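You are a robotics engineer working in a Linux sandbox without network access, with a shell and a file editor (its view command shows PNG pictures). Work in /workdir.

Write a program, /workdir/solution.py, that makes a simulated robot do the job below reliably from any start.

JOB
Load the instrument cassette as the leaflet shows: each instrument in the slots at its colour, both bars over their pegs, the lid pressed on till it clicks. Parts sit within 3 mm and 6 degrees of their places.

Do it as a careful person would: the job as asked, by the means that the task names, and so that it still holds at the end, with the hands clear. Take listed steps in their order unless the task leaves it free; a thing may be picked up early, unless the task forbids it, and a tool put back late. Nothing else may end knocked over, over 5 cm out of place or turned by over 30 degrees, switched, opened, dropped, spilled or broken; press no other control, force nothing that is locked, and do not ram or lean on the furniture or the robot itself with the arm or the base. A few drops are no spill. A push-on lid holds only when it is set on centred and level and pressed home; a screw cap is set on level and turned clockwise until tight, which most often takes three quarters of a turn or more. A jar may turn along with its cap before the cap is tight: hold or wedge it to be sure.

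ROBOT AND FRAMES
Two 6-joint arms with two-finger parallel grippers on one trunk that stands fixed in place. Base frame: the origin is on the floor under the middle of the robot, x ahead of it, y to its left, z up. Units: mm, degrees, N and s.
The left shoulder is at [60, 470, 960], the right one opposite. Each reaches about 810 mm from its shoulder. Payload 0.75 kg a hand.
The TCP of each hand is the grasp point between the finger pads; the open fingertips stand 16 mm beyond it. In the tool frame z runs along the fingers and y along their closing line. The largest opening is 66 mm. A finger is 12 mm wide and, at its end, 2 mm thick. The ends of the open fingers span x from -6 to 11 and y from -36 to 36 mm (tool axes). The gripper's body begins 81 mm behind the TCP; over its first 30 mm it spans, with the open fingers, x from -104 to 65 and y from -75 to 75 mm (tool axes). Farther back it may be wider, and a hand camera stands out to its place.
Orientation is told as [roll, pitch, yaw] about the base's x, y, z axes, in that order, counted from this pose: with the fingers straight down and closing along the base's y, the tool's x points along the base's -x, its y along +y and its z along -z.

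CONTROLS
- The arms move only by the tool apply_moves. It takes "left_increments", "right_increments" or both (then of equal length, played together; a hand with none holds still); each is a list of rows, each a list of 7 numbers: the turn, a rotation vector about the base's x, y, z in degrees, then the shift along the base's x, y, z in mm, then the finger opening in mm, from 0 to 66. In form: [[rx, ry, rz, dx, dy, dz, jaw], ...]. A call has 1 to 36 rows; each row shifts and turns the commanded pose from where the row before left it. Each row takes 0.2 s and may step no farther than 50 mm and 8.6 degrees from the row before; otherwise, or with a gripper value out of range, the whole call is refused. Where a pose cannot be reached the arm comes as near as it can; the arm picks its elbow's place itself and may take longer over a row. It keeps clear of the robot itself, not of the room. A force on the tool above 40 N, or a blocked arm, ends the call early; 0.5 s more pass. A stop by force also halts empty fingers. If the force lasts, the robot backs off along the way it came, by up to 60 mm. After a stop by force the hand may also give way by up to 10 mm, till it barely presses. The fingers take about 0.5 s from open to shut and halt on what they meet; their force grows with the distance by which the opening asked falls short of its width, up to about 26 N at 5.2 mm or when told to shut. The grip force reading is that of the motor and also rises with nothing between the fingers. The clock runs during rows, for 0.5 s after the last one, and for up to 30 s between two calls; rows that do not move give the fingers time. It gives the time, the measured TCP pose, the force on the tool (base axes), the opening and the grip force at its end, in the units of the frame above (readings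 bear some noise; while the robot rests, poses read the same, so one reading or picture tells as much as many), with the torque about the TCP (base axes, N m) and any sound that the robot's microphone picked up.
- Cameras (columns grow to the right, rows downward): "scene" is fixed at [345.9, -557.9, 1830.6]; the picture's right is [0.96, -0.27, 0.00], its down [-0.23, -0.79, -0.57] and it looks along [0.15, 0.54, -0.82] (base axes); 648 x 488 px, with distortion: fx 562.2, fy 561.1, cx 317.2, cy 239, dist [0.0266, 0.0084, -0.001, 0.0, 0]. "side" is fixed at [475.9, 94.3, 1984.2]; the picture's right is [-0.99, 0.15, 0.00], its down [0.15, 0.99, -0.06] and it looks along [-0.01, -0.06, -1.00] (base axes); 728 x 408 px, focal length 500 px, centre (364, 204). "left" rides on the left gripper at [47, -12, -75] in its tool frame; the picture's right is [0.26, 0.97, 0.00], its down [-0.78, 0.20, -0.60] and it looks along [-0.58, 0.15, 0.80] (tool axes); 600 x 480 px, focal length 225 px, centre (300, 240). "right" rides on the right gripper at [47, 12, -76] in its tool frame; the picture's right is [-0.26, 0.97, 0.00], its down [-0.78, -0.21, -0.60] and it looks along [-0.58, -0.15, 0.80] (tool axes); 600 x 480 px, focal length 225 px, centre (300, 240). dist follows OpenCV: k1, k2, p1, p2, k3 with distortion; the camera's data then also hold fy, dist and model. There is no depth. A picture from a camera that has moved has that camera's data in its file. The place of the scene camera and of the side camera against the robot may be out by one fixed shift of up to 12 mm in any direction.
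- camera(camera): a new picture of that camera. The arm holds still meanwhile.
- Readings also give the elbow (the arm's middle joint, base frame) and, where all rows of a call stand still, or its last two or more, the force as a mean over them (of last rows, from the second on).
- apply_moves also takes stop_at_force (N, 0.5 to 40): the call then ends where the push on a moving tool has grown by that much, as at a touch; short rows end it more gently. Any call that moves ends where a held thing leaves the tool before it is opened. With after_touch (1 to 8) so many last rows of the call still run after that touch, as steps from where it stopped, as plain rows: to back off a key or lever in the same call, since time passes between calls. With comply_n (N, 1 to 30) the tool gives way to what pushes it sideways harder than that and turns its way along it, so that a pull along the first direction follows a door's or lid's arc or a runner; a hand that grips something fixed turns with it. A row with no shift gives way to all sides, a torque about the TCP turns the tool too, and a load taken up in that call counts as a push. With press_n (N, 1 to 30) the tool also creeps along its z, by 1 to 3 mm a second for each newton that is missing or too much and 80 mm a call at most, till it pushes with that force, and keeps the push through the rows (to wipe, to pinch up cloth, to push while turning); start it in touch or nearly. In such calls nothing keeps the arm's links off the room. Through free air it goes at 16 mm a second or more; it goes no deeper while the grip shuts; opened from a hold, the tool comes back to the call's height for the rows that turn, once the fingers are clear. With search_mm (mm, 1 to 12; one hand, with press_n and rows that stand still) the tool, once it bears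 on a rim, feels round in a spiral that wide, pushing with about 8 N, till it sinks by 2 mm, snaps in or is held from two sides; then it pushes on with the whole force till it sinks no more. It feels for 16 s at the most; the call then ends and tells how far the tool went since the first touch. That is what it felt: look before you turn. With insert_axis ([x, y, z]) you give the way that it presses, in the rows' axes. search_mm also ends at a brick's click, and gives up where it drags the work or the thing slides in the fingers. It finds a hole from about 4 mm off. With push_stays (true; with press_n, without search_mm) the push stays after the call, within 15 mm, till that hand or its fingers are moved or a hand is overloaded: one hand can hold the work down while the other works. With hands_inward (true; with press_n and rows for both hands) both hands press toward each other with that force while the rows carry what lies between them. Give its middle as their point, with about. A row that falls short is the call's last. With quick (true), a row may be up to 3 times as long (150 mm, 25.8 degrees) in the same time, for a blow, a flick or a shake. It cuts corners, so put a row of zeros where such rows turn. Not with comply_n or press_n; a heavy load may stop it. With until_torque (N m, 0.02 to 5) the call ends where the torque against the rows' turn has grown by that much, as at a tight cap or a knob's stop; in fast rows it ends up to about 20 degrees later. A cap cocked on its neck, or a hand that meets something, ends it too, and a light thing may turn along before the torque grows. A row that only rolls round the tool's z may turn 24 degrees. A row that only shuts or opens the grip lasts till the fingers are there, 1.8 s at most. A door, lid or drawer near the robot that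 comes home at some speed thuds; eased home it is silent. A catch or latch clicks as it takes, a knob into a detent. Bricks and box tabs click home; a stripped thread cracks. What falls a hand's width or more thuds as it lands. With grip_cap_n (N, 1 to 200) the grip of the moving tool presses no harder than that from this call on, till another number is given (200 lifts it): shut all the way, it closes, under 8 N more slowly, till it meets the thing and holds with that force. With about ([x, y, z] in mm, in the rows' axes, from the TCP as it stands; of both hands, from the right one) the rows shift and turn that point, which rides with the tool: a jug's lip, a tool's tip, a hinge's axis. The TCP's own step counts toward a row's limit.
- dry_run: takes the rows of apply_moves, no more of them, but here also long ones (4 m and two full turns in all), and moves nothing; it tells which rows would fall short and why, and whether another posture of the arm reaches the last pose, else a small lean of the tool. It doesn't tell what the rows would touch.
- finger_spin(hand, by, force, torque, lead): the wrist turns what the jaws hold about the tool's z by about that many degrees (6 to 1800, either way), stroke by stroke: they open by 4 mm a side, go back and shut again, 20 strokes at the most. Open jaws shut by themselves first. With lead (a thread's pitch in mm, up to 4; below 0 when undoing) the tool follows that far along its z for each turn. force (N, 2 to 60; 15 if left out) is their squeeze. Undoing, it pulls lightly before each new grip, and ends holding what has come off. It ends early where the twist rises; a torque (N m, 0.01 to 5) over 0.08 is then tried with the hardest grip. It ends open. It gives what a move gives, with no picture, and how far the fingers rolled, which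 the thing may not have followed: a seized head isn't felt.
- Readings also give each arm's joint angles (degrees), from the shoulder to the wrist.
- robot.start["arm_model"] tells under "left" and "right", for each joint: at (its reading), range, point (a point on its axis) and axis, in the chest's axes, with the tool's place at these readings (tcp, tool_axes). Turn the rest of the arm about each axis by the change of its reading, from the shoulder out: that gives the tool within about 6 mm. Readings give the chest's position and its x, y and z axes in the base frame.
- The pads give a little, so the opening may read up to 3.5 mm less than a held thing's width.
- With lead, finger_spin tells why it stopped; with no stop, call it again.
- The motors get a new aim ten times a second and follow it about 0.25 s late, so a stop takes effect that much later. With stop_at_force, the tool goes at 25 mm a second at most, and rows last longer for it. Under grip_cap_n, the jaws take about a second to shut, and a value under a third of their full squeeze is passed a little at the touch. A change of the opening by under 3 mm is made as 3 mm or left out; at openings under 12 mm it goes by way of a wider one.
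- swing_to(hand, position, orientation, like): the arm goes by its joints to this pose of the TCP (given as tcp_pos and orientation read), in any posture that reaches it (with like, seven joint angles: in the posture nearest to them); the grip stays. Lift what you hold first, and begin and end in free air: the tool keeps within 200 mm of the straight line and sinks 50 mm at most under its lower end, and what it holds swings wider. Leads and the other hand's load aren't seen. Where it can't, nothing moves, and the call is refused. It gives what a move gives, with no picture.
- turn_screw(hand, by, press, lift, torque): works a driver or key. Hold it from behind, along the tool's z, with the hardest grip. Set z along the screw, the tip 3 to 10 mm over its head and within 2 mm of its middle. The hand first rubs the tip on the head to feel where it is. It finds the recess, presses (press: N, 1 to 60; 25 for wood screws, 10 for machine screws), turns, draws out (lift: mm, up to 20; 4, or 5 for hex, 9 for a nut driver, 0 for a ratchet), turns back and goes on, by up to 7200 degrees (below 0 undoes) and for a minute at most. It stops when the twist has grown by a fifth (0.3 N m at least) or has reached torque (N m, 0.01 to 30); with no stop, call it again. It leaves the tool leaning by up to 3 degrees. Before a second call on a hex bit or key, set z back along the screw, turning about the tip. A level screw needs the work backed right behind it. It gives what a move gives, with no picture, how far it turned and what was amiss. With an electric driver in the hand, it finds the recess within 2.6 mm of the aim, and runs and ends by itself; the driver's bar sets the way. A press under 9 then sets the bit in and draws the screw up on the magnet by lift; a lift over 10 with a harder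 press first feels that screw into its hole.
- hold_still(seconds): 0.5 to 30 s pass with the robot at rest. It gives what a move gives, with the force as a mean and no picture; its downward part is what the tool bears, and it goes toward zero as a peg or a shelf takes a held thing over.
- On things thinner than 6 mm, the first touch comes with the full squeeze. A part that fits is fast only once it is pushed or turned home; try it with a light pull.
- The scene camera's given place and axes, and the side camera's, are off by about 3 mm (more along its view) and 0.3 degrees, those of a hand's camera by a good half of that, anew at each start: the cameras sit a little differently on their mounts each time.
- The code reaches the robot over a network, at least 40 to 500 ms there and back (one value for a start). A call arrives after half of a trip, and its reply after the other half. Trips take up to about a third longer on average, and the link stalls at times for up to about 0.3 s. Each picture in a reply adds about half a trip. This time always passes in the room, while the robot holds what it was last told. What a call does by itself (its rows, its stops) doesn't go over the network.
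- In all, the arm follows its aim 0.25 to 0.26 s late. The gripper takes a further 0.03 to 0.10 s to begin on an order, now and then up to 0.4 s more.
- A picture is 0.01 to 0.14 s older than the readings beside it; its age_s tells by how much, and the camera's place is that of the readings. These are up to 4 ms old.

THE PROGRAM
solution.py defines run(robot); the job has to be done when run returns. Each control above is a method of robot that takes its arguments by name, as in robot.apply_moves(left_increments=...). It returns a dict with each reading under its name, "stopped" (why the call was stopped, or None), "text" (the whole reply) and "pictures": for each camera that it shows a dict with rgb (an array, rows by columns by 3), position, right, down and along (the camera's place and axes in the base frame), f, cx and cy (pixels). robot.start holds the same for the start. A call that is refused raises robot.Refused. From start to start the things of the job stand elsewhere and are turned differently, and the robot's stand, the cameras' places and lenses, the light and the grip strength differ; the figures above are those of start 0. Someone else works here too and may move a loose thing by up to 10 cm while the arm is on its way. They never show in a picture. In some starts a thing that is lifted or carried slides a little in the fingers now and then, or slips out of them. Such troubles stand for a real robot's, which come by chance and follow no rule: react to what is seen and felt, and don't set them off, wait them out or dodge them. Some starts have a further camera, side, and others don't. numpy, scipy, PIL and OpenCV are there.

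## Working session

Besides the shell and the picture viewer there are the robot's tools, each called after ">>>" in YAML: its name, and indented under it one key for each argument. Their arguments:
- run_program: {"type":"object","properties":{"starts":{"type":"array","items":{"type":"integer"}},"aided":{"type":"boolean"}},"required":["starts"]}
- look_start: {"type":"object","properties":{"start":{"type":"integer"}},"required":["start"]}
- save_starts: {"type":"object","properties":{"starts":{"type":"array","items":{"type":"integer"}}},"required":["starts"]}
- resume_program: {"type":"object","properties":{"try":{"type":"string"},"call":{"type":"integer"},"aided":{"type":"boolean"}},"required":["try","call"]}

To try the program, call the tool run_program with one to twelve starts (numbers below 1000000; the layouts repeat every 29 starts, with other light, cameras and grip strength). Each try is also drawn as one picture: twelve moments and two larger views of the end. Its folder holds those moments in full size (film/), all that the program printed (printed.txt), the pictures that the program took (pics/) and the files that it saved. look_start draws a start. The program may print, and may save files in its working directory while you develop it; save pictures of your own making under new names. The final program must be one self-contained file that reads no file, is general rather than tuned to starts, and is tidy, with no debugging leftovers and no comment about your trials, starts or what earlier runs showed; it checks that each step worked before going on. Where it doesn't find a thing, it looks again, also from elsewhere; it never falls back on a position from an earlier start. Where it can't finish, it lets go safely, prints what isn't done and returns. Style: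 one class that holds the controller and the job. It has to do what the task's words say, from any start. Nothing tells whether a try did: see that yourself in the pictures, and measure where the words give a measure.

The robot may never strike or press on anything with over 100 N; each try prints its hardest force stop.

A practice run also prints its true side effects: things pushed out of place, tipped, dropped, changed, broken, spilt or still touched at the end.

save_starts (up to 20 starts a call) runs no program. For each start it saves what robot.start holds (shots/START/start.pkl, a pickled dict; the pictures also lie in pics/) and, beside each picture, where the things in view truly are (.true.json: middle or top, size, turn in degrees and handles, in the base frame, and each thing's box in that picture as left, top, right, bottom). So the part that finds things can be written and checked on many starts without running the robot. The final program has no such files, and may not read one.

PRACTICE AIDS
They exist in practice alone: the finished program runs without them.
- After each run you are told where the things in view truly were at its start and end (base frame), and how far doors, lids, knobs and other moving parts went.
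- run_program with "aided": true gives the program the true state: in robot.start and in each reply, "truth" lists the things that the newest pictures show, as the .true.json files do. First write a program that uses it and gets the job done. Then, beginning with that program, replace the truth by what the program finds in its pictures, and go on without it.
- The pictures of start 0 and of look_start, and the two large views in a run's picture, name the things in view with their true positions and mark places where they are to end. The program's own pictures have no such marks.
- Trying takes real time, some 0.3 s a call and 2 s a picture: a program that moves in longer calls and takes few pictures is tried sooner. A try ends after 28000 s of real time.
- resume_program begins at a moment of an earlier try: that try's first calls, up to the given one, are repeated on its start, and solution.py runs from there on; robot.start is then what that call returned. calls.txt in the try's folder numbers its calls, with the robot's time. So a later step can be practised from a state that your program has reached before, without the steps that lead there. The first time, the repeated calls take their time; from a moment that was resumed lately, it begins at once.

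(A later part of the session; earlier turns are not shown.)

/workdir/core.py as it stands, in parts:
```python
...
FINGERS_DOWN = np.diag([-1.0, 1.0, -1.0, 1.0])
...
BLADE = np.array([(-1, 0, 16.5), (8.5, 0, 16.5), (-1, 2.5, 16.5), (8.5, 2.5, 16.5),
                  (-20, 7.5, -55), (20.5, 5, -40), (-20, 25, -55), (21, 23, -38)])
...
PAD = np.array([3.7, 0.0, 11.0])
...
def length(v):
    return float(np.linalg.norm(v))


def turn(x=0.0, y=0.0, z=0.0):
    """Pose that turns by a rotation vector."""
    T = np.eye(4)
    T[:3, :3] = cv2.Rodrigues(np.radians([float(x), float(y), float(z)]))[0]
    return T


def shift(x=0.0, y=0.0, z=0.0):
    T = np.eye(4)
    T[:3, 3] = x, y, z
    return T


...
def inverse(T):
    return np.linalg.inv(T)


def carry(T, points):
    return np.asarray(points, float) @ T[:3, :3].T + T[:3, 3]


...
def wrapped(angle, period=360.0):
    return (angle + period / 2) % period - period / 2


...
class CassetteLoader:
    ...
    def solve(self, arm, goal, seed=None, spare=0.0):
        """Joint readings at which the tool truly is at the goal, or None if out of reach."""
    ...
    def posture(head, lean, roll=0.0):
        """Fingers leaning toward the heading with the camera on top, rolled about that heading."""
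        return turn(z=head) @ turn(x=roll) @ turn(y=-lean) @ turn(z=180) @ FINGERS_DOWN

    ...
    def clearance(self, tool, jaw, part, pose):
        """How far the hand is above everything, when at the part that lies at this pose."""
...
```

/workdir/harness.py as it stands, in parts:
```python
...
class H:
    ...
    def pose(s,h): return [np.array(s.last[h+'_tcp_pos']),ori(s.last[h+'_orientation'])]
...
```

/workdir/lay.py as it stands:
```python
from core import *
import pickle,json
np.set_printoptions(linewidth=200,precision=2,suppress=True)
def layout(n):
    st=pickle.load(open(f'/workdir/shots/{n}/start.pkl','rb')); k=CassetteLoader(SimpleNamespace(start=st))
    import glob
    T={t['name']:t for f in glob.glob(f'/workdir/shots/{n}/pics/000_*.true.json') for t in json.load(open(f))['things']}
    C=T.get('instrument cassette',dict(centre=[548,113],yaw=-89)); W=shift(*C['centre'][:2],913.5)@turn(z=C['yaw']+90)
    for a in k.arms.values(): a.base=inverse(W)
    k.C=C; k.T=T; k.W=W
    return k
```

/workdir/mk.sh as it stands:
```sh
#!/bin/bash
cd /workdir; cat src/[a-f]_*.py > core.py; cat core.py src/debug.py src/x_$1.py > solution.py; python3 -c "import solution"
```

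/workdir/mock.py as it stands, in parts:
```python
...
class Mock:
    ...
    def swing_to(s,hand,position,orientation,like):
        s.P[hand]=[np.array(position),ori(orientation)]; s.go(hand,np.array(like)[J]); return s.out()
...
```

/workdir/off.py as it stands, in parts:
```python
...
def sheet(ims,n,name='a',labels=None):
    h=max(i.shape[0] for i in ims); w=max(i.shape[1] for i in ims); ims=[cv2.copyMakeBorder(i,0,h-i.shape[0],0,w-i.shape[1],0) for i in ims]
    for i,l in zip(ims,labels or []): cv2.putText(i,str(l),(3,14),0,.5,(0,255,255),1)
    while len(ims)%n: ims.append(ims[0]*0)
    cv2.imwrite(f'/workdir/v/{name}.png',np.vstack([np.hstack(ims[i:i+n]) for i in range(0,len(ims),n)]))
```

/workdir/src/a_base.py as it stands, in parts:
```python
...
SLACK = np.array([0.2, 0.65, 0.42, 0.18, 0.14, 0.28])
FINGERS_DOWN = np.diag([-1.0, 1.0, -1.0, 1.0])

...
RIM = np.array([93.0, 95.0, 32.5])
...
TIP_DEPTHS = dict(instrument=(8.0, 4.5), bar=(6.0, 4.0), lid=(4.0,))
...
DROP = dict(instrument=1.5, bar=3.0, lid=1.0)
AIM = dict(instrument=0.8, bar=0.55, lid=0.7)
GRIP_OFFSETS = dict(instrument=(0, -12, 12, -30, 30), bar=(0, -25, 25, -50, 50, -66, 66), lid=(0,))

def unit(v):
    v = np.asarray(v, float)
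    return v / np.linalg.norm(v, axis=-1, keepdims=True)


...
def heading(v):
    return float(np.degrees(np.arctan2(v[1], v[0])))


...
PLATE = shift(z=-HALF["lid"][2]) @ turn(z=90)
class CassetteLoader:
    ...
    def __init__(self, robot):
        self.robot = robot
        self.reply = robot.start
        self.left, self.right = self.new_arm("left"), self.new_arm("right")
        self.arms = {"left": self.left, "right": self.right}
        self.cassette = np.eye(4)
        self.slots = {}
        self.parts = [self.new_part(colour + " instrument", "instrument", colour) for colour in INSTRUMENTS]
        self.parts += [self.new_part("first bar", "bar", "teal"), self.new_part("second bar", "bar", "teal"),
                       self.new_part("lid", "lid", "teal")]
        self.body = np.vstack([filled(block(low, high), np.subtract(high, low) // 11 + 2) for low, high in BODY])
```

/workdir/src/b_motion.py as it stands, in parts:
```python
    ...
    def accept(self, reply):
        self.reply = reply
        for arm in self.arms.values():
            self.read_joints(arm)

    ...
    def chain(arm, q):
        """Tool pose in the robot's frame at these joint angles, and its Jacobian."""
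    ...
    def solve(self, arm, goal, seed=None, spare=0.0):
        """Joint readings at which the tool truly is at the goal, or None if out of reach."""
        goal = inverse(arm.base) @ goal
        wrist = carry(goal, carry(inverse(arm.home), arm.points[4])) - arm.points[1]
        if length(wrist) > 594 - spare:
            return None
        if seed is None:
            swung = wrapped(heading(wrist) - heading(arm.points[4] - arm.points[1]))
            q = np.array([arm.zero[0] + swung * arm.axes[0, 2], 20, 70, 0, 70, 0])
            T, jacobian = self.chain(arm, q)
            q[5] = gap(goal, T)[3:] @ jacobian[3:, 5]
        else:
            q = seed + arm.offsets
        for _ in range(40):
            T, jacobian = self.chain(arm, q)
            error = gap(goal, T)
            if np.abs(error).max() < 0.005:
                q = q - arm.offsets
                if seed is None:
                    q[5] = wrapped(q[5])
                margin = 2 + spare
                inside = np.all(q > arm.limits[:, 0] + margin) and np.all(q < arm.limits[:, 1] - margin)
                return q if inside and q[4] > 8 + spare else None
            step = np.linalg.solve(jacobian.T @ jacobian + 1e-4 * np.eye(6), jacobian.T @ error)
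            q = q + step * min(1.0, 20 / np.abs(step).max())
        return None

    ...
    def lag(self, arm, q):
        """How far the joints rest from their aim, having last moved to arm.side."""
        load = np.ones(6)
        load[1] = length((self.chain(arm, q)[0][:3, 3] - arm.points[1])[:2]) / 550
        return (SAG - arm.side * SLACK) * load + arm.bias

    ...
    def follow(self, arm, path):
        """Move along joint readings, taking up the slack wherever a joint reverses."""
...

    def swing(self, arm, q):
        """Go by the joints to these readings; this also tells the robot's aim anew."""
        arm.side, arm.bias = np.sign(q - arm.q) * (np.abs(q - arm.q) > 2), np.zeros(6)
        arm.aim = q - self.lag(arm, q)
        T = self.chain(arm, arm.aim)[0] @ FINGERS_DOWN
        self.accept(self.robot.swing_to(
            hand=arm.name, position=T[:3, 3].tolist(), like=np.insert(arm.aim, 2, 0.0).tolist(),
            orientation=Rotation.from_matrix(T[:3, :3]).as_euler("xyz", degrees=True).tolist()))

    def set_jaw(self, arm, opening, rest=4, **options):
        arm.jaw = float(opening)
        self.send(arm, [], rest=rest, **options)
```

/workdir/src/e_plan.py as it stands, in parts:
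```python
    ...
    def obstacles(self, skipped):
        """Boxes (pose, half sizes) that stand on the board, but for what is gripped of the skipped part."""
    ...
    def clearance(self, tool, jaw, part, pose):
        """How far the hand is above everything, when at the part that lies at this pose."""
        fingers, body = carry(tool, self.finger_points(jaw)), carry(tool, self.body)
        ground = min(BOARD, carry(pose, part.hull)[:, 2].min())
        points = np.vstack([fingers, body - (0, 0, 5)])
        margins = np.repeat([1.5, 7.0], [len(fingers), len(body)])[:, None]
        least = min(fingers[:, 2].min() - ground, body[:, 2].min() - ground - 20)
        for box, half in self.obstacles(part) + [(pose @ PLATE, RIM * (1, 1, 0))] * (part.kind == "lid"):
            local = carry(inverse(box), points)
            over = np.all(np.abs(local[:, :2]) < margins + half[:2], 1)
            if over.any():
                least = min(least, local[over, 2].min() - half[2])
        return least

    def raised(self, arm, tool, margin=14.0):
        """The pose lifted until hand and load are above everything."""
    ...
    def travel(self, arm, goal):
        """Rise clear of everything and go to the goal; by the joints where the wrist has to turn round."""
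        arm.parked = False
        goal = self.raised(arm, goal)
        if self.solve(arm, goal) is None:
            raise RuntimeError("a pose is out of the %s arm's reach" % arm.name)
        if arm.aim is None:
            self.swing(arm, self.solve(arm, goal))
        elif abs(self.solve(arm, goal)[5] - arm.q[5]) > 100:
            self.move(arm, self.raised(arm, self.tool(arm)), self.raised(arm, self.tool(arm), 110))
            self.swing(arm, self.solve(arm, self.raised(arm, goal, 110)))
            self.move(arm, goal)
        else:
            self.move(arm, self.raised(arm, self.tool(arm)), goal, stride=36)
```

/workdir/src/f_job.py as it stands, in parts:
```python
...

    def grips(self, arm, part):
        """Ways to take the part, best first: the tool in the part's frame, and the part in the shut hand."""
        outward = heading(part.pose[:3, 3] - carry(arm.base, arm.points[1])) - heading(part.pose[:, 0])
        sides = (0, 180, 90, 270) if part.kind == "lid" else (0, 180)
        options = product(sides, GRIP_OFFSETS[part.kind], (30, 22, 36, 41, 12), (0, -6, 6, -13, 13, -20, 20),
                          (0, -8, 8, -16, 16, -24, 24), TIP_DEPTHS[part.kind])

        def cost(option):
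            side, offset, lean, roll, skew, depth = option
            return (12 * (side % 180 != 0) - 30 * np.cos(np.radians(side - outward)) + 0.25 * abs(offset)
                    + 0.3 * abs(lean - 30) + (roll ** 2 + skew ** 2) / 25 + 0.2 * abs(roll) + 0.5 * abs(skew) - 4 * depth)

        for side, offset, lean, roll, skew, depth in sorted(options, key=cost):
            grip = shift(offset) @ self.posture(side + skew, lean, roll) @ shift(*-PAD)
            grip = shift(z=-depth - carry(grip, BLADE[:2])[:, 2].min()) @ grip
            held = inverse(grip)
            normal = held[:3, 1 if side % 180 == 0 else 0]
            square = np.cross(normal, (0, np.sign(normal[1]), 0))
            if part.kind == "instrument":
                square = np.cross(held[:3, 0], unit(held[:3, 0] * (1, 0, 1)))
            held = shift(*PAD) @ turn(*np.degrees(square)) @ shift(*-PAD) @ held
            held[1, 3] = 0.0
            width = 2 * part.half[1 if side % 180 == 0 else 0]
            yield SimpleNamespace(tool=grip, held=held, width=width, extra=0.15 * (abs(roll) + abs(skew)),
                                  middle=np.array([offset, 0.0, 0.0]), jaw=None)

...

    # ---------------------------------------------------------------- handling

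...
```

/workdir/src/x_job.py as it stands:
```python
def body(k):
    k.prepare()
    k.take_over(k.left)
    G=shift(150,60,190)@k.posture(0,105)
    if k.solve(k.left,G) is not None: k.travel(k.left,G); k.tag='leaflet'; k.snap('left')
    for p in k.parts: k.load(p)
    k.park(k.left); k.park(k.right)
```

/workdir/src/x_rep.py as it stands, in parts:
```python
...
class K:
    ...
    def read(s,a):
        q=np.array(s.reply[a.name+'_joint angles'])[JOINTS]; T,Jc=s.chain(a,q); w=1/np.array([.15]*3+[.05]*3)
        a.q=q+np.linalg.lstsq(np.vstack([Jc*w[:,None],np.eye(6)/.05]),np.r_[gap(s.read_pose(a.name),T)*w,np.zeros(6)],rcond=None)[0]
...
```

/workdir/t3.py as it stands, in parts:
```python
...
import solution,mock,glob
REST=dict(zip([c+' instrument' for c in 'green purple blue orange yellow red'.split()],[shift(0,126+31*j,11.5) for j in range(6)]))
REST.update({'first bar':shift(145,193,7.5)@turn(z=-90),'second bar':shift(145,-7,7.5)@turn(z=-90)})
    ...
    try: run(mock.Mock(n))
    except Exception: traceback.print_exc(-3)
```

```bash
cd /workdir && cat > u7.py <<'E'
from lay import *
k=layout(23); a=k.left; p=k.parts[7]; p.pose=shift(145,-7,7.5)@turn(z=-90); p.home=shift(-34,0,23.5)@turn(z=-90)
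R=[]
for off,lean,roll,skew in product((-50,-66,-78),(30,36,41,45),(6,13,20,26),(0,8,16,24,32)):
    g=shift(off)@k.posture(skew,lean,roll)@shift(*-PAD); g=shift(z=-6-carry(g,BLADE[:2])[:,2].min())@g; T=p.pose@g
    w=lambda T:length(carry(inverse(a.base)@T,(0,0,-199.7))-a.points[1])
    if w(T)<590: R.append((roll**2+skew**2,off,lean,roll,skew,round(w(T)),round(w(shift(z=20)@T)),round(k.clearance(T,28,p,p.pose),1),k.solve(a,T)))
for r in sorted(R,key=lambda r:r[0])[:30]: print(r)
P=a.points; print(length(P[2]-P[1]),length(P[4]-P[2]))
E
python3 u7.py
```

```text
(425, -66, 45, 13, 16, 588, 592, np.float64(-11.4), array([ 16.06,  54.7 ,  39.14,  37.82,  55.65, 104.35]))
(425, -78, 45, 13, 16, 585, 589, np.float64(-11.4), array([ 14.92,  53.4 ,  41.66,  38.86,  55.4 , 102.36]))
(464, -66, 45, 20, 8, 588, 592, np.float64(-14.2), array([15.37, 55.17, 39.26, 41.2 , 55.81, 91.31]))
(464, -78, 41, 20, 8, 587, 591, np.float64(-4.2), array([15.32, 54.03, 39.62, 36.08, 56.66, 94.52]))
(464, -78, 45, 20, 8, 585, 588, np.float64(-14.2), array([14.22, 53.92, 41.67, 42.2 , 55.7 , 89.34]))
(612, -66, 45, 6, 24, 588, 592, np.float64(-8.6), array([ 16.54,  54.3 ,  39.32,  35.73,  55.39, 116.51]))
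(612, -78, 45, 6, 24, 584, 588, np.float64(-8.6), array([ 15.4 ,  52.97,  41.89,  36.79,  55.07, 114.5 ]))
(656, -50, 41, 20, 16, 583, 587, np.float64(-12.1), array([ 19.61,  52.42,  42.72,  29.77,  48.72, 106.43]))
(656, -50, 45, 20, 16, 578, 582, np.float64(-15.4), array([18.54, 51.63, 46.08, 37.05, 46.24, 99.74]))
(656, -66, 36, 20, 16, 585, 589, np.float64(-9.9), array([ 19.49,  51.98,  41.46,  23.08,  51.92, 111.2 ]))
(656, -66, 41, 20, 16, 578, 582, np.float64(-12.1), array([ 18.09,  50.57,  46.25,  31.53,  48.04, 103.55]))
(656, -66, 45, 20, 16, 573, 577, np.float64(-15.4), array([17.01, 50.02, 49.15, 38.84, 46.02, 96.83]))
(656, -78, 36, 20, 16, 581, 585, np.float64(-2.0), array([ 18.35,  50.52,  44.24,  24.24,  51.16, 109.21]))
(656, -78, 41, 20, 16, 574, 578, np.float64(-4.5), array([ 16.94,  49.37,  48.53,  32.78,  47.73, 101.47]))
(656, -78, 45, 20, 16, 569, 573, np.float64(-14.2), array([15.85, 48.96, 51.17, 40.09, 46.01, 94.75]))
(676, -78, 36, 26, 0, 589, 593, np.float64(-0.2), array([15.86, 54.13, 38.69, 33.29, 56.96, 87.33]))
(676, -78, 41, 26, 0, 588, 591, np.float64(-7.1), array([14.37, 54.79, 39.44, 40.45, 57.21, 81.69]))
(676, -78, 45, 26, 0, 588, 591, np.float64(-16.6), array([13.25, 55.73, 39.38, 45.92, 58.06, 77.51]))
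(740, -50, 36, 26, 8, 585, 590, np.float64(-11.7), array([20.13, 52.9 , 41.07, 26.53, 49.84, 99.85]))
(740, -50, 41, 26, 8, 581, 585, np.float64(-14.4), array([18.64, 52.44, 43.96, 35.2 , 47.98, 92.15]))
(740, -50, 45, 26, 8, 579, 583, np.float64(-17.8), array([17.49, 52.55, 45.51, 42.22, 47.46, 85.9 ]))
(740, -66, 30, 26, 8, 586, 591, np.float64(-9.1), array([ 20.5 ,  52.06,  40.57,  18.34,  52.27, 105.68]))
(740, -66, 36, 26, 8, 580, 584, np.float64(-5.6), array([18.63, 50.92, 44.85, 28.26, 48.92, 97.  ]))
(740, -66, 41, 26, 8, 576, 580, np.float64(-8.1), array([17.12, 50.73, 47.22, 36.95, 47.61, 89.27]))
(740, -66, 45, 26, 8, 574, 578, np.float64(-16.6), array([15.95, 51.01, 48.47, 43.89, 47.46, 83.08]))
(740, -78, 30, 26, 8, 582, 587, np.float64(-4.6), array([ 19.37,  50.49,  43.55,  19.47,  51.29, 103.74]))
(740, -78, 36, 26, 8, 576, 580, np.float64(-5.6), array([17.48, 49.64, 47.28, 29.49, 48.47, 94.93]))
(740, -78, 41, 26, 8, 573, 577, np.float64(-7.1), array([15.96, 49.62, 49.34, 38.17, 47.51, 87.2 ]))
(740, -78, 45, 26, 8, 571, 574, np.float64(-16.6), array([14.79, 50.  , 50.4 , 45.03, 47.61, 81.1 ]))
(745, -50, 41, 13, 24, 587, 591, np.float64(-8.6), array([ 20.17,  53.38,  39.77,  26.03,  51.32, 120.33]))
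305.86080167291794 299.9990166650551
```

```bash
cd /workdir && python3 - <<'E'
from off import *
ims=[]
for f,(x,y) in (('076_right',(330,280)),('079_right',(320,270)),('081_right',(320,260)),('084_right',(320,260))):
    im=cv2.imread(f'runs/005_start2/pics/{f}.png'); ims.append(cv2.resize((255*(im[y-110:y+110,x-110:x+110]/255.)**.6).astype(np.uint8),None,fx=3,fy=3,interpolation=cv2.INTER_CUBIC))
sheet(ims,2)
E
```

```text
(no output)
```

View /workdir/v/a.png

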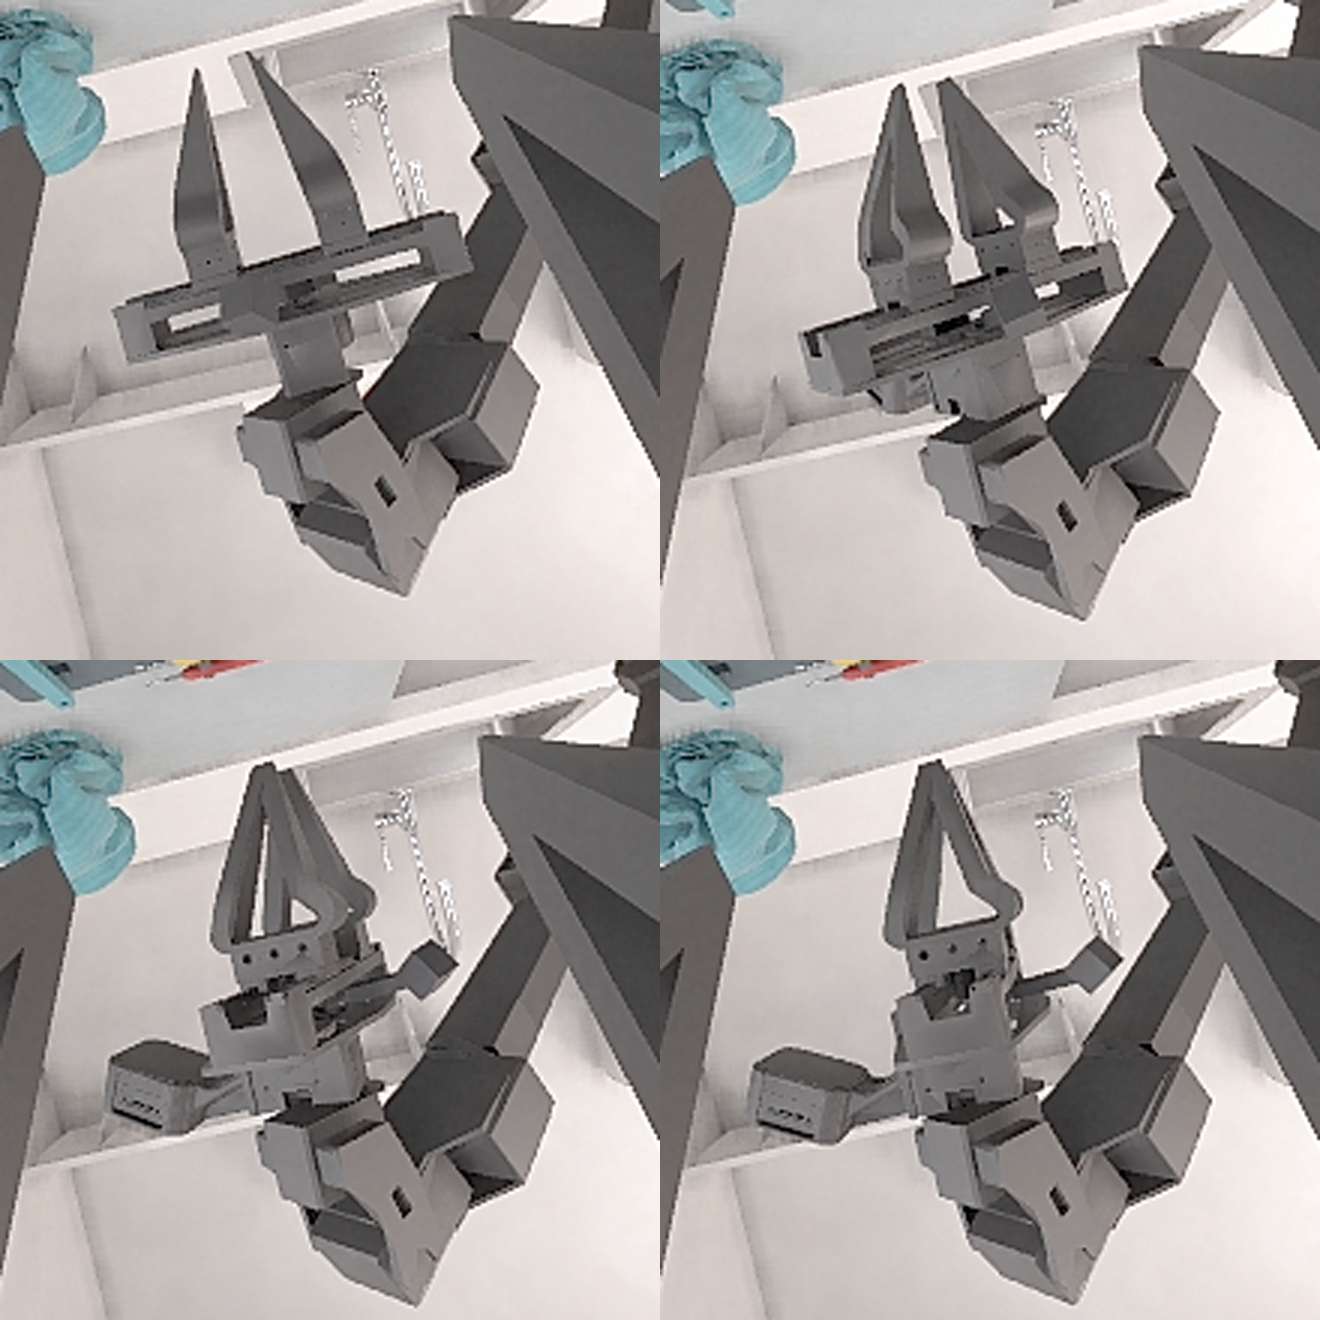

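```bash
cd /workdir && python3 - <<'E'
from lay import *
k=layout(0); a=k.left
for e in (33,34,35,36,38,40):
    q=np.array([0,30,e,0,60,0.]); T=k.chain(a,q)[0]; print(e,length(carry(T,(0,0,-199.74))-a.points[1]),end='; ')
s=open('src/b_motion.py').read()
s=s.replace("if length(wrist) > 594 - spare:","if length(wrist) > 597 - spare:")
s=s.replace("return q if inside and q[4] > 8 + spare else None","return q if inside and q[2] > STRAIGHTEST + spare and q[4] > 8 + spare else None")
open('src/b_motion.py','w').write(s)
s=open('src/a_base.py').read()
s=s.replace("FINGERS_DOWN =","STRAIGHTEST = 35.5\nFINGERS_DOWN =",1)
s=s.replace("bar=(0, -25, 25, -50, 50, -66, 66)","bar=(0, -25, 25, -50, 50, -66, 66, -78, 78)")
s=s.replace("        self.slots = {}\n","        self.slots = {}\n        self.stands = []\n")
open('src/a_base.py','w').write(s)
s=open('src/e_plan.py').read()
s=s.replace('''        least = min(fingers[:, 2].min() - ground, body[:, 2].min() - ground - 20)
        for box, half in self.obstacles(part) + [(pose @ PLATE, RIM * (1, 1, 0))] * (part.kind == "lid"):
            local = carry(inverse(box), points)
            over = np.all(np.abs(local[:, :2]) < margins + half[:2], 1)
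''','''        least = points[:, 2].min() - ground
        boxes = self.obstacles(part) + [(pose @ PLATE, RIM * (1, 1, 0))] * (part.kind == "lid")
        for i, (box, half) in enumerate(boxes + self.stands):
            local = carry(inverse(box), points)
            over = np.all(np.abs(local[:, :2]) < margins + half[:2], 1)
            over[:len(fingers)] &= i < len(boxes)
''')
open('src/e_plan.py','w').write(s)
s=open('src/f_job.py').read()
a=s.index('    def grips('); b=s.index('    # ---------------------------------------------------------------- handling')
s=s[:a]+'''    def new_grip(self, part, side, offset, lean, roll, skew, depth):
        """The tool in the part's frame, and the part in the hand once the fingers have squared it up."""
        tool = shift(offset) @ self.posture(side + skew, lean, roll) @ shift(*-PAD)
        tool = shift(z=-depth - carry(tool, BLADE[:2])[:, 2].min()) @ tool
        held, across = inverse(tool), 0 if side % 180 else 1
        if part.kind == "instrument":
            square = np.cross(held[:3, 0], unit(held[:3, 0] * (1, 0, 1)))
        else:
            square = np.cross(held[:3, across], (0, np.sign(held[1, across]), 0))
        square *= np.degrees(np.arcsin(length(square))) / max(length(square), 1e-9)
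        held = shift(*PAD) @ turn(*square) @ shift(*-PAD) @ held
        held[1, 3] = 0.0
        return SimpleNamespace(tool=tool, held=held, width=2 * part.half[across], jaw=None,
                               extra=0.15 * (abs(roll) + abs(skew)), middle=np.array([offset, 0.0, 0.0]))

    def reaches(self, arm, tool):
        return all(self.solve(arm, shift(z=rise) @ tool, spare=3) is not None for rise in (20, 0))

    def goals(self, arm, part):
        """Where to put the part, each with a cost: its place, or else a stop from which to take it anew."""
        home = self.cassette @ part.home
        if part.kind == "instrument":
            return [(abs(roll), home @ turn(x=roll)) for roll in (0, 10, -10, 20, -20)]
        goals = [(0, home), (0, home @ turn(z=180))]
        if part.kind == "bar":
            for other in self.parts[6:8]:
                if other.done:
                    goals += [(25, other.origin), (25, other.origin @ turn(z=180))]
        elif arm is self.right:
            outward = heading(home[:3, 3] - carry(arm.base, arm.points[1]))
            goals += [(10 + short / 8, shift(*carry(turn(z=outward), (-short, 0, 5))) @ shift(*home[:3, 3])
                       @ turn(z=outward + angle)) for short in (15, 35, 55, 70) for angle in (0, 90, 180, 270)]
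        return [(cost, goal) for cost, goal in goals if cost == 0 or length((goal - part.pose)[:3, 3]) > 40]

    def plan(self, part):
        """The arm, grip and goal that cost least of those within reach and clear of everything."""
        options = []
        for arm in self.arms.values():
            outward = part.pose[:3, 3] - carry(arm.base, arm.points[1])
            if length(outward) > 850:
                continue
            for side, offset, lean, roll, skew, depth in product(
                    (0, 180, 90, 270) if part.kind == "lid" else (0, 180), GRIP_OFFSETS[part.kind],
                    (30, 22, 36, 41, 45, 12), (0, -6, 6, -13, 13, -20, 20), (0, -8, 8, -16, 16, -24, 24),
                    TIP_DEPTHS[part.kind]):
                facing = np.cos(np.radians(side + heading(part.pose[:, 0]) - heading(outward)))
                cost = (6 * (arm is self.right) + 6 * (side % 180 != 0) + 40 * (facing < -0.2) + 0.25 * abs(offset)
                        + 0.3 * abs(lean - 30) + (roll ** 2 + skew ** 2) / 25 + 0.2 * abs(roll) + 0.4 * abs(skew)
                        - 4 * depth)
                options.append((cost, arm, (side, offset, lean, roll, skew, depth)))
        best = np.inf, None
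        for cost, arm, option in sorted(options, key=lambda option: option[0]):
            if cost >= best[0]:
                break
            grip = self.new_grip(part, *option)
            tool = part.pose @ grip.tool
            if not self.reaches(arm, tool):
                continue
            jaws = (min(grip.width + grip.extra + slack, 66.0) for slack in (12, 8, 5))
            grip.jaw = next((jaw for jaw in jaws if self.clearance(tool, jaw, part, part.pose) > 0.5), None)
            for more, goal in self.goals(arm, part) if grip.jaw else ():
                tool = shift(z=DROP[part.kind]) @ goal @ inverse(grip.held)
                if (cost + more < best[0] and self.reaches(arm, tool)
                        and self.clearance(tool, grip.width + 4, part, goal) > 0.5):
                    best = cost + more, (arm, grip, inverse(self.cassette) @ goal)
        if best[1] is None:
            raise RuntimeError("no way to reach the " + part.name)
        return best[1]

'''+s[b:]
s+='''        for part in self.parts[:-1]:
            part.origin = part.pose
            self.stands.append((part.pose, (part.half[0] - 12, 16, 3 if part.kind == "instrument" else -2)))
'''
open('src/f_job.py','w').write(s)
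E
./mk.sh job; time python3 t3.py $(seq 0 28) 2>&1 | cut -c1-260
```

```text
33 594.8342535608027; 34 593.8126635556982; 35 592.7458571859252; 36 591.6339157187131; 38 589.274969746983; 40 586.7365444309089; Traceback (most recent call last):
  File "/workdir/solution.py", line 1104, in body
    for p in k.parts: k.load(p)
                      ~~~~~~^^^
  File "/workdir/solution.py", line 1089, in load
    try: super().load(part)
         ~~~~~~~~~~~~^^^^^^
  File "/workdir/solution.py", line 1020, in load
    raise RuntimeError("the %s couldn't be put in its place" % part.name)
RuntimeError: the lid couldn't be put in its place
Traceback (most recent call last):
  File "/workdir/solution.py", line 1104, in body
    for p in k.parts: k.load(p)
                      ~~~~~~^^^
  File "/workdir/solution.py", line 1089, in load
    try: super().load(part)
         ~~~~~~~~~~~~^^^^^^
  File "/workdir/solution.py", line 1020, in load
    raise RuntimeError("the %s couldn't be put in its place" % part.name)
RuntimeError: the lid couldn't be put in its place
Traceback (most recent call last):
  File "/workdir/solution.py", line 1104, in body
    for p in k.parts: k.load(p)
                      ~~~~~~^^^
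  File "/workdir/solution.py", line 1089, in load
    try: super().load(part)
         ~~~~~~~~~~~~^^^^^^
  File "/workdir/solution.py", line 1020, in load
    raise RuntimeError("the %s couldn't be put in its place" % part.name)
RuntimeError: the lid couldn't be put in its place
Traceback (most recent call last):
  File "/workdir/solution.py", line 1104, in body
    for p in k.parts: k.load(p)
                      ~~~~~~^^^
  File "/workdir/solution.py", line 1089, in load
    try: super().load(part)
         ~~~~~~~~~~~~^^^^^^
  File "/workdir/solution.py", line 1020, in load
    raise RuntimeError("the %s couldn't be put in its place" % part.name)
RuntimeError: the lid couldn't be put in its place
Traceback (most recent call last):
  File "/workdir/solution.py", line 1104, in body
    for p in k.parts: k.load(p)
                      ~~~~~~^^^
  File "/workdir/solution.py", line 1089, in load
    try: super().load(part)
         ~~~~~~~~~~~~^^^^^^
  File "/workdir/solution.py", line 1020, in load
    raise RuntimeError("the %s couldn't be put in its place" % part.name)
RuntimeError: the lid couldn't be put in its place
Traceback (most recent call last):
  File "/workdir/solution.py", line 1104, in body
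    for p in k.parts: k.load(p)
                      ~~~~~~^^^
  File "/workdir/solution.py", line 1089, in load
    try: super().load(part)
         ~~~~~~~~~~~~^^^^^^
  File "/workdir/solution.py", line 1020, in load
    raise RuntimeError("the %s couldn't be put in its place" % part.name)
RuntimeError: the lid couldn't be put in its place
Traceback (most recent call last):
  File "/workdir/solution.py", line 1104, in body
    for p in k.parts: k.load(p)
                      ~~~~~~^^^
  File "/workdir/solution.py", line 1089, in load
    try: super().load(part)
         ~~~~~~~~~~~~^^^^^^
  File "/workdir/solution.py", line 1020, in load
    raise RuntimeError("the %s couldn't be put in its place" % part.name)
RuntimeError: the lid couldn't be put in its place
Traceback (most recent call last):
  File "/workdir/solution.py", line 1104, in body
    for p in k.parts: k.load(p)
                      ~~~~~~^^^
  File "/workdir/solution.py", line 1089, in load
    try: super().load(part)
         ~~~~~~~~~~~~^^^^^^
  File "/workdir/solution.py", line 1020, in load
    raise RuntimeError("the %s couldn't be put in its place" % part.name)
RuntimeError: the lid couldn't be put in its place
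Traceback (most recent call last):
  File "/workdir/solution.py", line 1104, in body
    for p in k.parts: k.load(p)
                      ~~~~~~^^^
  File "/workdir/solution.py", line 1089, in load
    try: super().load(part)
         ~~~~~~~~~~~~^^^^^^
  File "/workdir/solution.py", line 1020, in load
    raise RuntimeError("the %s couldn't be put in its place" % part.name)
RuntimeError: the second bar couldn't be put in its place
Traceback (most recent call last):
  File "/workdir/solution.py", line 1104, in body
    for p in k.parts: k.load(p)
                      ~~~~~~^^^
  File "/workdir/solution.py", line 1089, in load
    try: super().load(part)
         ~~~~~~~~~~~~^^^^^^
  File "/workdir/solution.py", line 1020, in load
    raise RuntimeError("the %s couldn't be put in its place" % part.name)
RuntimeError: the lid couldn't be put in its place
0 ora:l l36 r6 s-0 o0 j24 | pur:l l36 r-0 s-0 o0 j23 | sec:l l41 r-6 s8 o-50 j28 | lid:r l46 r13 s16 o0 j24
lid: no way to reach the lid
lid: no way to reach the lid
lid: no way to reach the lid
lid: no way to reach the lid
lid: no way to reach the lid
lid: no way to reach the lid
lid: no way to reach the lid
lid: no way to reach the lid
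1 sec:l l41 r-0 s-0 o0 j26
2 sec:l l38 r-13 s-0 o0 j28
3 fir:l l32 r-13 s-0 o0 j28 | sec:l l46 r-13 s8 o-50 j29 | lid:r l45 r-0 s0 o0 j27
lid: no way to reach the lid
lid: no way to reach the lid
lid: no way to reach the lid
lid: no way to reach the lid
lid: no way to reach the lid
lid: no way to reach the lid
lid: no way to reach the lid
lid: no way to reach the lid
4 sec:l l36 r-0 s-0 o0 j26
lid: no way to reach the lid
lid: no way to reach the lid
lid: no way to reach the lid
lid: no way to reach the lid
lid: no way to reach the lid
lid: no way to reach the lid
lid: no way to reach the lid
lid: no way to reach the lid
5 sec:l l36 r-0 s-0 o0 j26
lid: no way to reach the lid
lid: no way to reach the lid
lid: no way to reach the lid
lid: no way to reach the lid
lid: no way to reach the lid
lid: no way to reach the lid
lid: no way to reach the lid
lid: no way to reach the lid
6 sec:l l36 r-0 s-0 o0 j26
7 ora:l l41 r6 s-0 o0 j20 | pur:l l36 r-0 s-0 o0 j23 | sec:l l38 r-13 s-0 o-50 j28 | lid:r l41 r-0 s0 o0 j27
lid: no way to reach the lid
lid: no way to reach the lid
lid: no way to reach the lid
lid: no way to reach the lid
lid: no way to reach the lid
lid: no way to reach the lid
lid: no way to reach the lid
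lid: no way to reach the lid
8 ora:l l36 r-0 s-0 o0 j23 | sec:l l36 r-6 s-0 o0 j27
9 fir:l l31 r-6 s-0 o0 j27 | sec:r l41 r6 s0 o25 j27
10 ora:l l36 r-0 s-0 o0 j23 | fir:l l36 r-6 s-0 o0 j27 | sec:l l43 r-13 s8 o-50 j22 | lid:r l36 r-0 s0 o0 j27
lid: no way to reach the lid
lid: no way to reach the lid
lid: no way to reach the lid
lid: no way to reach the lid
lid: no way to reach the lid
lid: no way to reach the lid
lid: no way to reach the lid
lid: no way to reach the lid
11 sec:l l38 r-13 s8 o0 j29
12 sec:l l41 r-6 s8 o-25 j28
13 fir:l l48 r-20 s8 o0 j30 | sec:r l46 r13 s0 o50 j28 | lid:r l36 r-0 s0 o0 j27
lid: no way to reach the lid
lid: no way to reach the lid
lid: no way to reach the lid
lid: no way to reach the lid
lid: no way to reach the lid
lid: no way to reach the lid
lid: no way to reach the lid
lid: no way to reach the lid
14 sec:l l41 r-0 s-0 o0 j26
15 lid:r l45 r-0 s0 o0 j27
16 ora:l l45 r-0 s-0 o0 j23 | pur:l l36 r-0 s-0 o0 j23 | fir:l l45 r-6 s8 o0 j28 | sec:r l41 r6 s-8 o25 j28
17 fir:l l38 r-13 s8 o0 j29 | sec:l l48 r-20 s8 o-50 j23 | lid:r l45 r-0 s0 o0 j27
lid: no way to reach the lid
lid: no way to reach the lid
lid: no way to reach the lid
lid: no way to reach the lid
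lid: no way to reach the lid
lid: no way to reach the lid
lid: no way to reach the lid
lid: no way to reach the lid
18 sec:l l31 r-6 s-0 o0 j27
19 sec:l l41 r-6 s8 o0 j28
20 ora:l l41 r-0 s-0 o0 j23 | fir:l l36 r-6 s-0 o0 j27 | sec:r l41 r6 s-8 o25 j28
21 sec:l l41 r-6 s8 o0 j28 | lid:r l36 r-0 s0 o0 j27
22 fir:l l36 r-0 s-0 o0 j26 | sec:l l41 r-6 s8 o-25 j28
second bar: no way to reach the second bar
second bar: no way to reach the second bar
second bar: no way to reach the second bar
second bar: no way to reach the second bar
second bar: no way to reach the second bar
second bar: no way to reach the second bar
second bar: no way to reach the second bar
second bar: no way to reach the second bar
23 ora:l l36 r-0 s-0 o0 j23 | fir:l l46 r-13 s8 o0 j29
24 ora:l l45 r-0 s-0 o0 j23 | pur:l l36 r-0 s-0 o0 j23 | fir:l l46 r-13 s8 o0 j29 | sec:r l48 r20 s0 o66 j29 | lid:r l41 r-0 s0 o0 j27
25 fir:l l31 r-6 s-0 o0 j27 | sec:l l43 r-13 s8 o-25 j22 | lid:r l36 r-0 s0 o0 j27
26 fir:l l38 r-13 s8 o0 j29 | sec:r l45 r6 s0 o50 j27 | lid:r l36 r-0 s0 o0 j27
27 sec:l l41 r-0 s-0 o0 j26 | lid:r l36 r-0 s0 o0 j27
lid: no way to reach the lid
lid: no way to reach the lid
lid: no way to reach the lid
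lid: no way to reach the lid
lid: no way to reach the lid
lid: no way to reach the lid
lid: no way to reach the lid
lid: no way to reach the lid
28 sec:l l36 r-6 s-0 o-25 j27
real	6m19.476s
user	6m18.203s
sys	0m0.125s
```

```bash
cd /workdir && python3 - <<'E'
s=open('src/f_job.py').read()
a=s.index("            goals += [(10 + short / 8"); b=s.index("        return [(cost, goal) for cost, goal in goals if")
s=s[:a]+'''            for short, angle in product((15, 35, 55, 70), outward + np.add.outer((0, 90, 180, 270), (15, -15)).ravel()):
                goals.append((10 + short / 8 + abs(wrapped(angle - heading(part.pose[:, 0]))) / 15,
                              shift(*home[:3, 3] + carry(turn(z=outward), (-short, 0, 5))) @ turn(z=angle)))
'''+s[b:]
open('src/f_job.py','w').write(s)
E
./mk.sh job; sed -i 's/    except Exception: traceback.print_exc(-3)/    except Exception as e: print("   EXC",repr(e))/; s/^REST=dict/solution.print=lambda *a:None\nREST=dict/' t3.py
cat > u7.py <<'E'
from lay import *
k=layout(23); a=k.left; p=k.parts[7]; p.pose=shift(145,-7,7.5)@turn(z=-90); p.home=shift(-34,0,23.5)@turn(z=-90)
k.stands=[(shift(0,126+31*j,11.5),(43,16,3)) for j in range(6)]+[(shift(145,y,7.5)@turn(z=90),(76,16,-2)) for y in(193,-7)]
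R=[]
for off,lean,roll,skew in product((-50,-66,-78),(30,36,41,45),(0,6,13,20,26),(0,8,16,24,32,40)):
    g=k.new_grip(p,0,off,lean,roll,skew,6); T=p.pose@g.tool
    w=lambda T:length(carry(inverse(a.base)@T,(0,0,-199.7))-a.points[1])
    if w(T)<589: R.append((roll**2+skew**2,off,lean,roll,skew,round(w(T)),round(w(shift(z=20)@T)),round(float(k.clearance(T,26,p,p.pose)),1),k.reaches(a,T)))
for r in sorted(R,key=lambda r:r[0]):
    if r[-2]>-2: print(r)
E
python3 u7.py | head -20; (python3 t3.py 1 4 8 > v/o1.txt & python3 t3.py 11 14 28 > v/o2.txt; wait; cat v/o1.txt v/o2.txt)
```

```text
(425, -66, 45, 13, 16, 588, 592, 2.0, False)
(425, -78, 45, 13, 16, 585, 589, 2.5, True)
(464, -78, 41, 20, 8, 587, 591, 1.7, False)
(464, -78, 45, 20, 8, 585, 588, -1.2, True)
(612, -78, 45, 6, 24, 584, 588, 5.4, True)
(656, -78, 36, 20, 16, 581, 585, 0.0, True)
(676, -78, 36, 26, 0, 589, 593, 0.2, False)
(676, -78, 41, 26, 0, 588, 591, 0.2, False)
(740, -78, 41, 26, 8, 573, 577, 0.1, True)
(740, -78, 45, 26, 8, 571, 574, -1.6, True)
(745, -78, 41, 13, 24, 578, 582, 2.8, True)
(745, -78, 45, 13, 24, 571, 575, 0.4, True)
1 
   EXC TypeError("<lambda>() got an unexpected keyword argument 'file'")
4 
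   EXC TypeError("<lambda>() got an unexpected keyword argument 'file'")
8 
   EXC TypeError("<lambda>() got an unexpected keyword argument 'file'")
11 
   EXC TypeError("<lambda>() got an unexpected keyword argument 'file'")
14 
   EXC TypeError("<lambda>() got an unexpected keyword argument 'file'")
28 
   EXC TypeError("<lambda>() got an unexpected keyword argument 'file'")
```

```bash
cd /workdir && python3 - <<'E'
s=open('src/f_job.py').read()
a=s.index("            for other in self.parts[6:8]:"); b=s.index("        elif arm is self.right:")
s=s[:a]+'''            goals += [(25, self.cassette @ turn(z=corner) @ shift(60, 0, RIM[2] + part.half[2]) @ turn(z=angle))
                      for corner in (45, 135, 225, 315) for angle in (90, -90)]
'''+s[b:]
s=s.replace("            part.origin = part.pose\n","")
open('src/f_job.py','w').write(s)
E
./mk.sh job; sed -i 's/solution.print=lambda \*a:None/solution.print=lambda *a,**k:None/' t3.py; (python3 t3.py 1 4 8 23 > v/o1.txt & python3 t3.py 11 14 28 18 > v/o2.txt; wait; cat v/o1.txt v/o2.txt)
```

```text
1 sec:l l41 r-0 s-0 o0 j26 | lid:r l41 r-0 s0 o0 j27 STAGE[ -11.  -117.8]
4 sec:l l36 r-0 s-0 o0 j26 | lid:r l45 r-0 s0 o0 j27 STAGE[ -10.2 -121.9]
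8 ora:l l36 r-0 s-0 o0 j23 | sec:l l36 r-6 s-0 o0 j27 | lid:r l41 r-0 s-0 o0 j62 STAGE[-21.6 -66.9]
23 ora:l l36 r-0 s-0 o0 j23 | fir:l l46 r-13 s8 o0 j29 | sec:l l46 r-13 s16 o-78 j26 STAGE[ 42.4 -45. ] | lid:r l45 r-0 s0 o0 j27 STAGE[ -41.6 -145.9]
11 sec:l l38 r-13 s8 o0 j29 | lid:r l41 r-0 s0 o0 j27 STAGE[ -39.8 -118.7]
14 sec:l l41 r-0 s-0 o0 j26 | lid:r l36 r-0 s-0 o0 j27 STAGE[-24.7  30. ]
28 sec:l l36 r-6 s-0 o-25 j27 | lid:r l45 r-0 s-0 o0 j62 STAGE[-22.4 -65.3]
18 sec:l l31 r-6 s-0 o0 j27 | lid:r l41 r-0 s-0 o0 j27 STAGE[-10.6  60. ]
```

>>> run_program:
  starts: [2]
  aided: true

```text
start 2: the program crashed; ended at 93 s after 42 calls; force stops 0; side effects: none; picture: runs/012_start2/film.png
truly, at the start (base frame, mm): blue mirror middle [445.0, 231.0, 925.0], turned -93.0 degrees; red explorer middle [435.0, 324.0, 925.0], turned -93.0 degrees; green scaler middle [428.0, 169.0, 925.0], turned -93.0 degrees; yellow excavator middle [433.0, 293.0, 925.0], turned -93.0 degrees; purple plugger middle [429.0, 200.0, 925.0], turned -93.0 degrees; orange burnisher middle [432.0, 262.0, 925.0], turned -93.0 degrees; retaining bar middle [576.0, 229.0, 921.0], turned -93.0 degrees; retaining bar middle [566.0, 29.0, 921.0], turned -93.0 degrees; cassette lid middle [431.0, -179.0, 922.0], turned -93.0 degrees; instrument cassette middle [422.0, 43.0, 927.0], turned -93.0 degrees; instrument board middle [461.0, 29.0, 914.0], turned -93.0 degrees
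truly, at the end (base frame, mm): blue mirror middle [445.0, 231.0, 925.0], turned -93.0 degrees; red explorer middle [435.0, 324.0, 925.0], turned -93.0 degrees; green scaler middle [428.0, 169.0, 925.0], turned -93.0 degrees; yellow excavator middle [433.0, 293.0, 925.0], turned -93.0 degrees; purple plugger middle [429.0, 200.0, 925.0], turned -93.0 degrees; orange burnisher middle [432.0, 262.0, 925.0], turned -93.0 degrees; retaining bar middle [576.0, 229.0, 921.0], turned -93.0 degrees; retaining bar middle [566.0, 29.0, 921.0], turned -93.0 degrees; cassette lid middle [431.0, -179.0, 922.0], turned -93.0 degrees; folded scrub top middle [690.0, -460.0, 929.0], turned -91.0 degrees; folded scrub top middle [696.0, -456.0, 909.0], turned -94.0 degrees; rumpled scrub top middle [701.0, 500.0, 944.0], its own corners (two of the hem, then the upper outer ends) [[705.0, 406.0, 903.0], [682.0, 512.0, 902.0], [826.0, 414.0, 912.0], [638.0, 434.0, 901.0]], the middle of its top edge [738.0, 609.0, 905.0], 12% lying open; instrument cassette middle [422.0, 43.0, 927.0], turned -93.0 degrees
Traceback (most recent call last):
  File "solution.py", line 1096, in run
    try: body(k)
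         ~~~~^^^
  File "solution.py", line 1102, in body
    if k.solve(k.left,G) is not None: k.travel(k.left,G); k.tag='leaflet'; k.snap('left')
                                      ~~~~~~~~^^^^^^^^^^
  File "solution.py", line 848, in travel
    self.swing(arm, self.solve(arm, self.raised(arm, goal, 110)))
    ~~~~~~~~~~^^^^^^^^^^^^^^^^^^^^^^^^^^^^^^^^^^^^^^^^^^^^^^^^^^^
  File "solution.py", line 337, in swing
    self.accept(self.robot.swing_to(
                ~~~~~~~~~~~~~~~~~~~^
Refused: it found no way there; nothing moved
```

```bash
cd /workdir && python3 - <<'E'
s=open('src/b_motion.py').read()
a=s.index('    def swing('); b=s.index('    def set_jaw(')
s=s[:a]+'''    def swing(self, arm, q):
        """Go by the joints to these readings. The first swing also tells where the robot is aiming."""
        if arm.aim is None:
            arm.side = np.sign(q - arm.q) * (np.abs(q - arm.q) > 2)
            arm.aim = q - self.lag(arm, q)
            T = self.chain(arm, arm.aim)[0] @ FINGERS_DOWN
            try:
                return self.accept(self.robot.swing_to(
                    hand=arm.name, position=T[:3, 3].tolist(), like=np.insert(arm.aim, 2, 0.0).tolist(),
                    orientation=Rotation.from_matrix(T[:3, :3]).as_euler("xyz", degrees=True).tolist()))
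            except self.robot.Refused:
                arm.side = np.zeros(6)
                arm.aim = arm.q - self.lag(arm, arm.q)
        self.follow(arm, np.linspace(arm.q, q, int(length((q - arm.q) * (2, 2, 2, 1, 1, 1)) / 7) + 2)[1:])

'''+s[b:]
open('src/b_motion.py','w').write(s)
s=open('src/e_plan.py').read()
s=s.replace("self.raised(arm, self.tool(arm), 110))","self.raised(arm, self.tool(arm), 80))").replace("self.raised(arm, goal, 110)","self.raised(arm, goal, 80)")
open('src/e_plan.py','w').write(s)
s=open('src/f_job.py').read()
s=s.replace('''        return all(self.solve(arm, shift(z=rise) @ tool, spare=3) is not None for rise in (20, 0))''','''        """Joint readings for the pose if the arm can come down to it from above, or None."""
        q = self.solve(arm, shift(z=20) @ tool, spare=3)
        return None if q is None else self.solve(arm, tool, q, spare=3)''')
s=s.replace('''            if not self.reaches(arm, tool):
''','''            first = self.reaches(arm, tool)
            if first is None:
''')
s=s.replace('''                if (cost + more < best[0] and self.reaches(arm, tool)
''','''                last = self.reaches(arm, tool) if cost + more < best[0] else None
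                if (last is not None and abs(last[5] - first[5]) < 150
''')
open('src/f_job.py','w').write(s)
s=open('src/e_plan.py').read()
s=s.replace("- arm.q[5]) > 100:","- arm.q[5]) > 160:")
open('src/e_plan.py','w').write(s)
E
sed -i 's/G=shift(150,60,190)@k.posture(0,105)/G=shift(130,20,170)@k.posture(-10,92)/' src/x_job.py; ./mk.sh job; python3 t3.py 2 14; cat runs/012_start2/log.txt
```

```text
2 sec:l l38 r-13 s-0 o0 j28
14 sec:l l41 r-0 s-0 o0 j26 | lid:r l36 r-0 s-0 o0 j27 STAGE[-24.7  30. ] | lid:l l31 r-6 s0 o0 j28
  8     floor v1 r (44, 233, 321, 36, 36) [ 5.34  0.88 -5.22 -1.16 -0.94 -3.5 ] mount [-0.02  0.02 -0.02]
 10     floor v2 r (44, 182, 281, 36, 36) [ 1.6  -2.03 -1.34 -0.54 -0.    0.01] mount [1.96 1.06 0.87]
 12     floor v3 r (42, 168, 276, 36, 36) [ 0.26  0.27  0.31  0.05 -0.02 -0.08] mount [1.52 1.39 0.4 ]
 14     floor v4 r (45, 162, 272, 36, 36) [ 0.01 -0.93 -0.49  0.06 -0.14 -0.06] mount [ 1.94  0.81 -1.1 ]
 19     floor v5 l (58, 234, 323, 36, 36) [ 1.62 -1.19  0.73 -1.36  1.66 -0.03] mount [-0.04  0.02 -0.01]
 21     floor v6 l (50, 180, 280, 36, 36) [ 0.37  2.57  0.34  0.15 -0.23  0.07] mount [-1.77 -0.95 -0.55]
 23     floor v7 l (46, 182, 272, 31, 31) [ 0.22 -0.09  0.23 -0.02 -0.14  0.01] mount [-1.55 -0.84 -0.59]
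 25     floor v8 l (49, 192, 283, 31, 31) [0.49 0.22 0.28 0.05 0.02 0.04] mount [-1.68 -0.6   0.01]
 27     floor v9 l (54, 195, 276, 24, 24) [ 0.08 -0.09 -0.19 -0.01 -0.   -0.01] mount [-1.77 -0.63 -0.15]
 30     floor v10 l (19, 30, 49, 0, 0) [-0.83 -0.64  0.31 -0.11  0.01  0.01] mount [-1.65 -0.41  0.37]
 30    spot v10 green instrument [ -0.9 123.9   7.    0.    0.   -0.1] (296, 295, 300, 0.77)
 30    spot v10 red instrument [ -1.2 282.3   5.5  -0.1   0.   -0.1] (276, 276, 300, 1.08)
 30    spot v10 blue instrument [ -0.6 187.3   7.7   0.    0.   -0.1] (299, 299, 300, 0.89)
 30    spot v10 orange instrument [ -1.4 218.7   4.7  -0.    0.2   0.1] (241, 240, 300, 1.34)
 30    spot v10 purple instrument [  0.  156.    8.5  -0.   -0.   -0.1] (298, 292, 300, 0.87)
 30    spot v10 yellow instrument [ -1.6 250.6   5.5   0.    0.2   0.1] (225, 218, 300, 1.37)
 30    spot v10 first bar [145.4 192.5   7.7  -0.3  -0.4 -89.7] (294, 282, 300, 1.05)
 30    spot v10 second bar [143.5  26.   14.8  -0.    0.7 -90.2] (239, 229, 300, 0.5)
 30    spot v10 lid False None
 33     floor v11 l (70, 233, 324, 36, 36) [-0.25  0.24  0.28  0.05 -0.01 -0.05] mount [-2.03 -0.89  0.82]
 33    spot v11 lid False None
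 39     floor v12 r (63, 194, 276, 36, 36) [-0.65  0.51  0.1   0.03  0.    0.01] mount [ 1.91  1.23 -0.29]
 39    spot v12 lid [  19.9 -221.    13.     0.    -0.   -90. ] (19, 235, 250, 10, 10)
```

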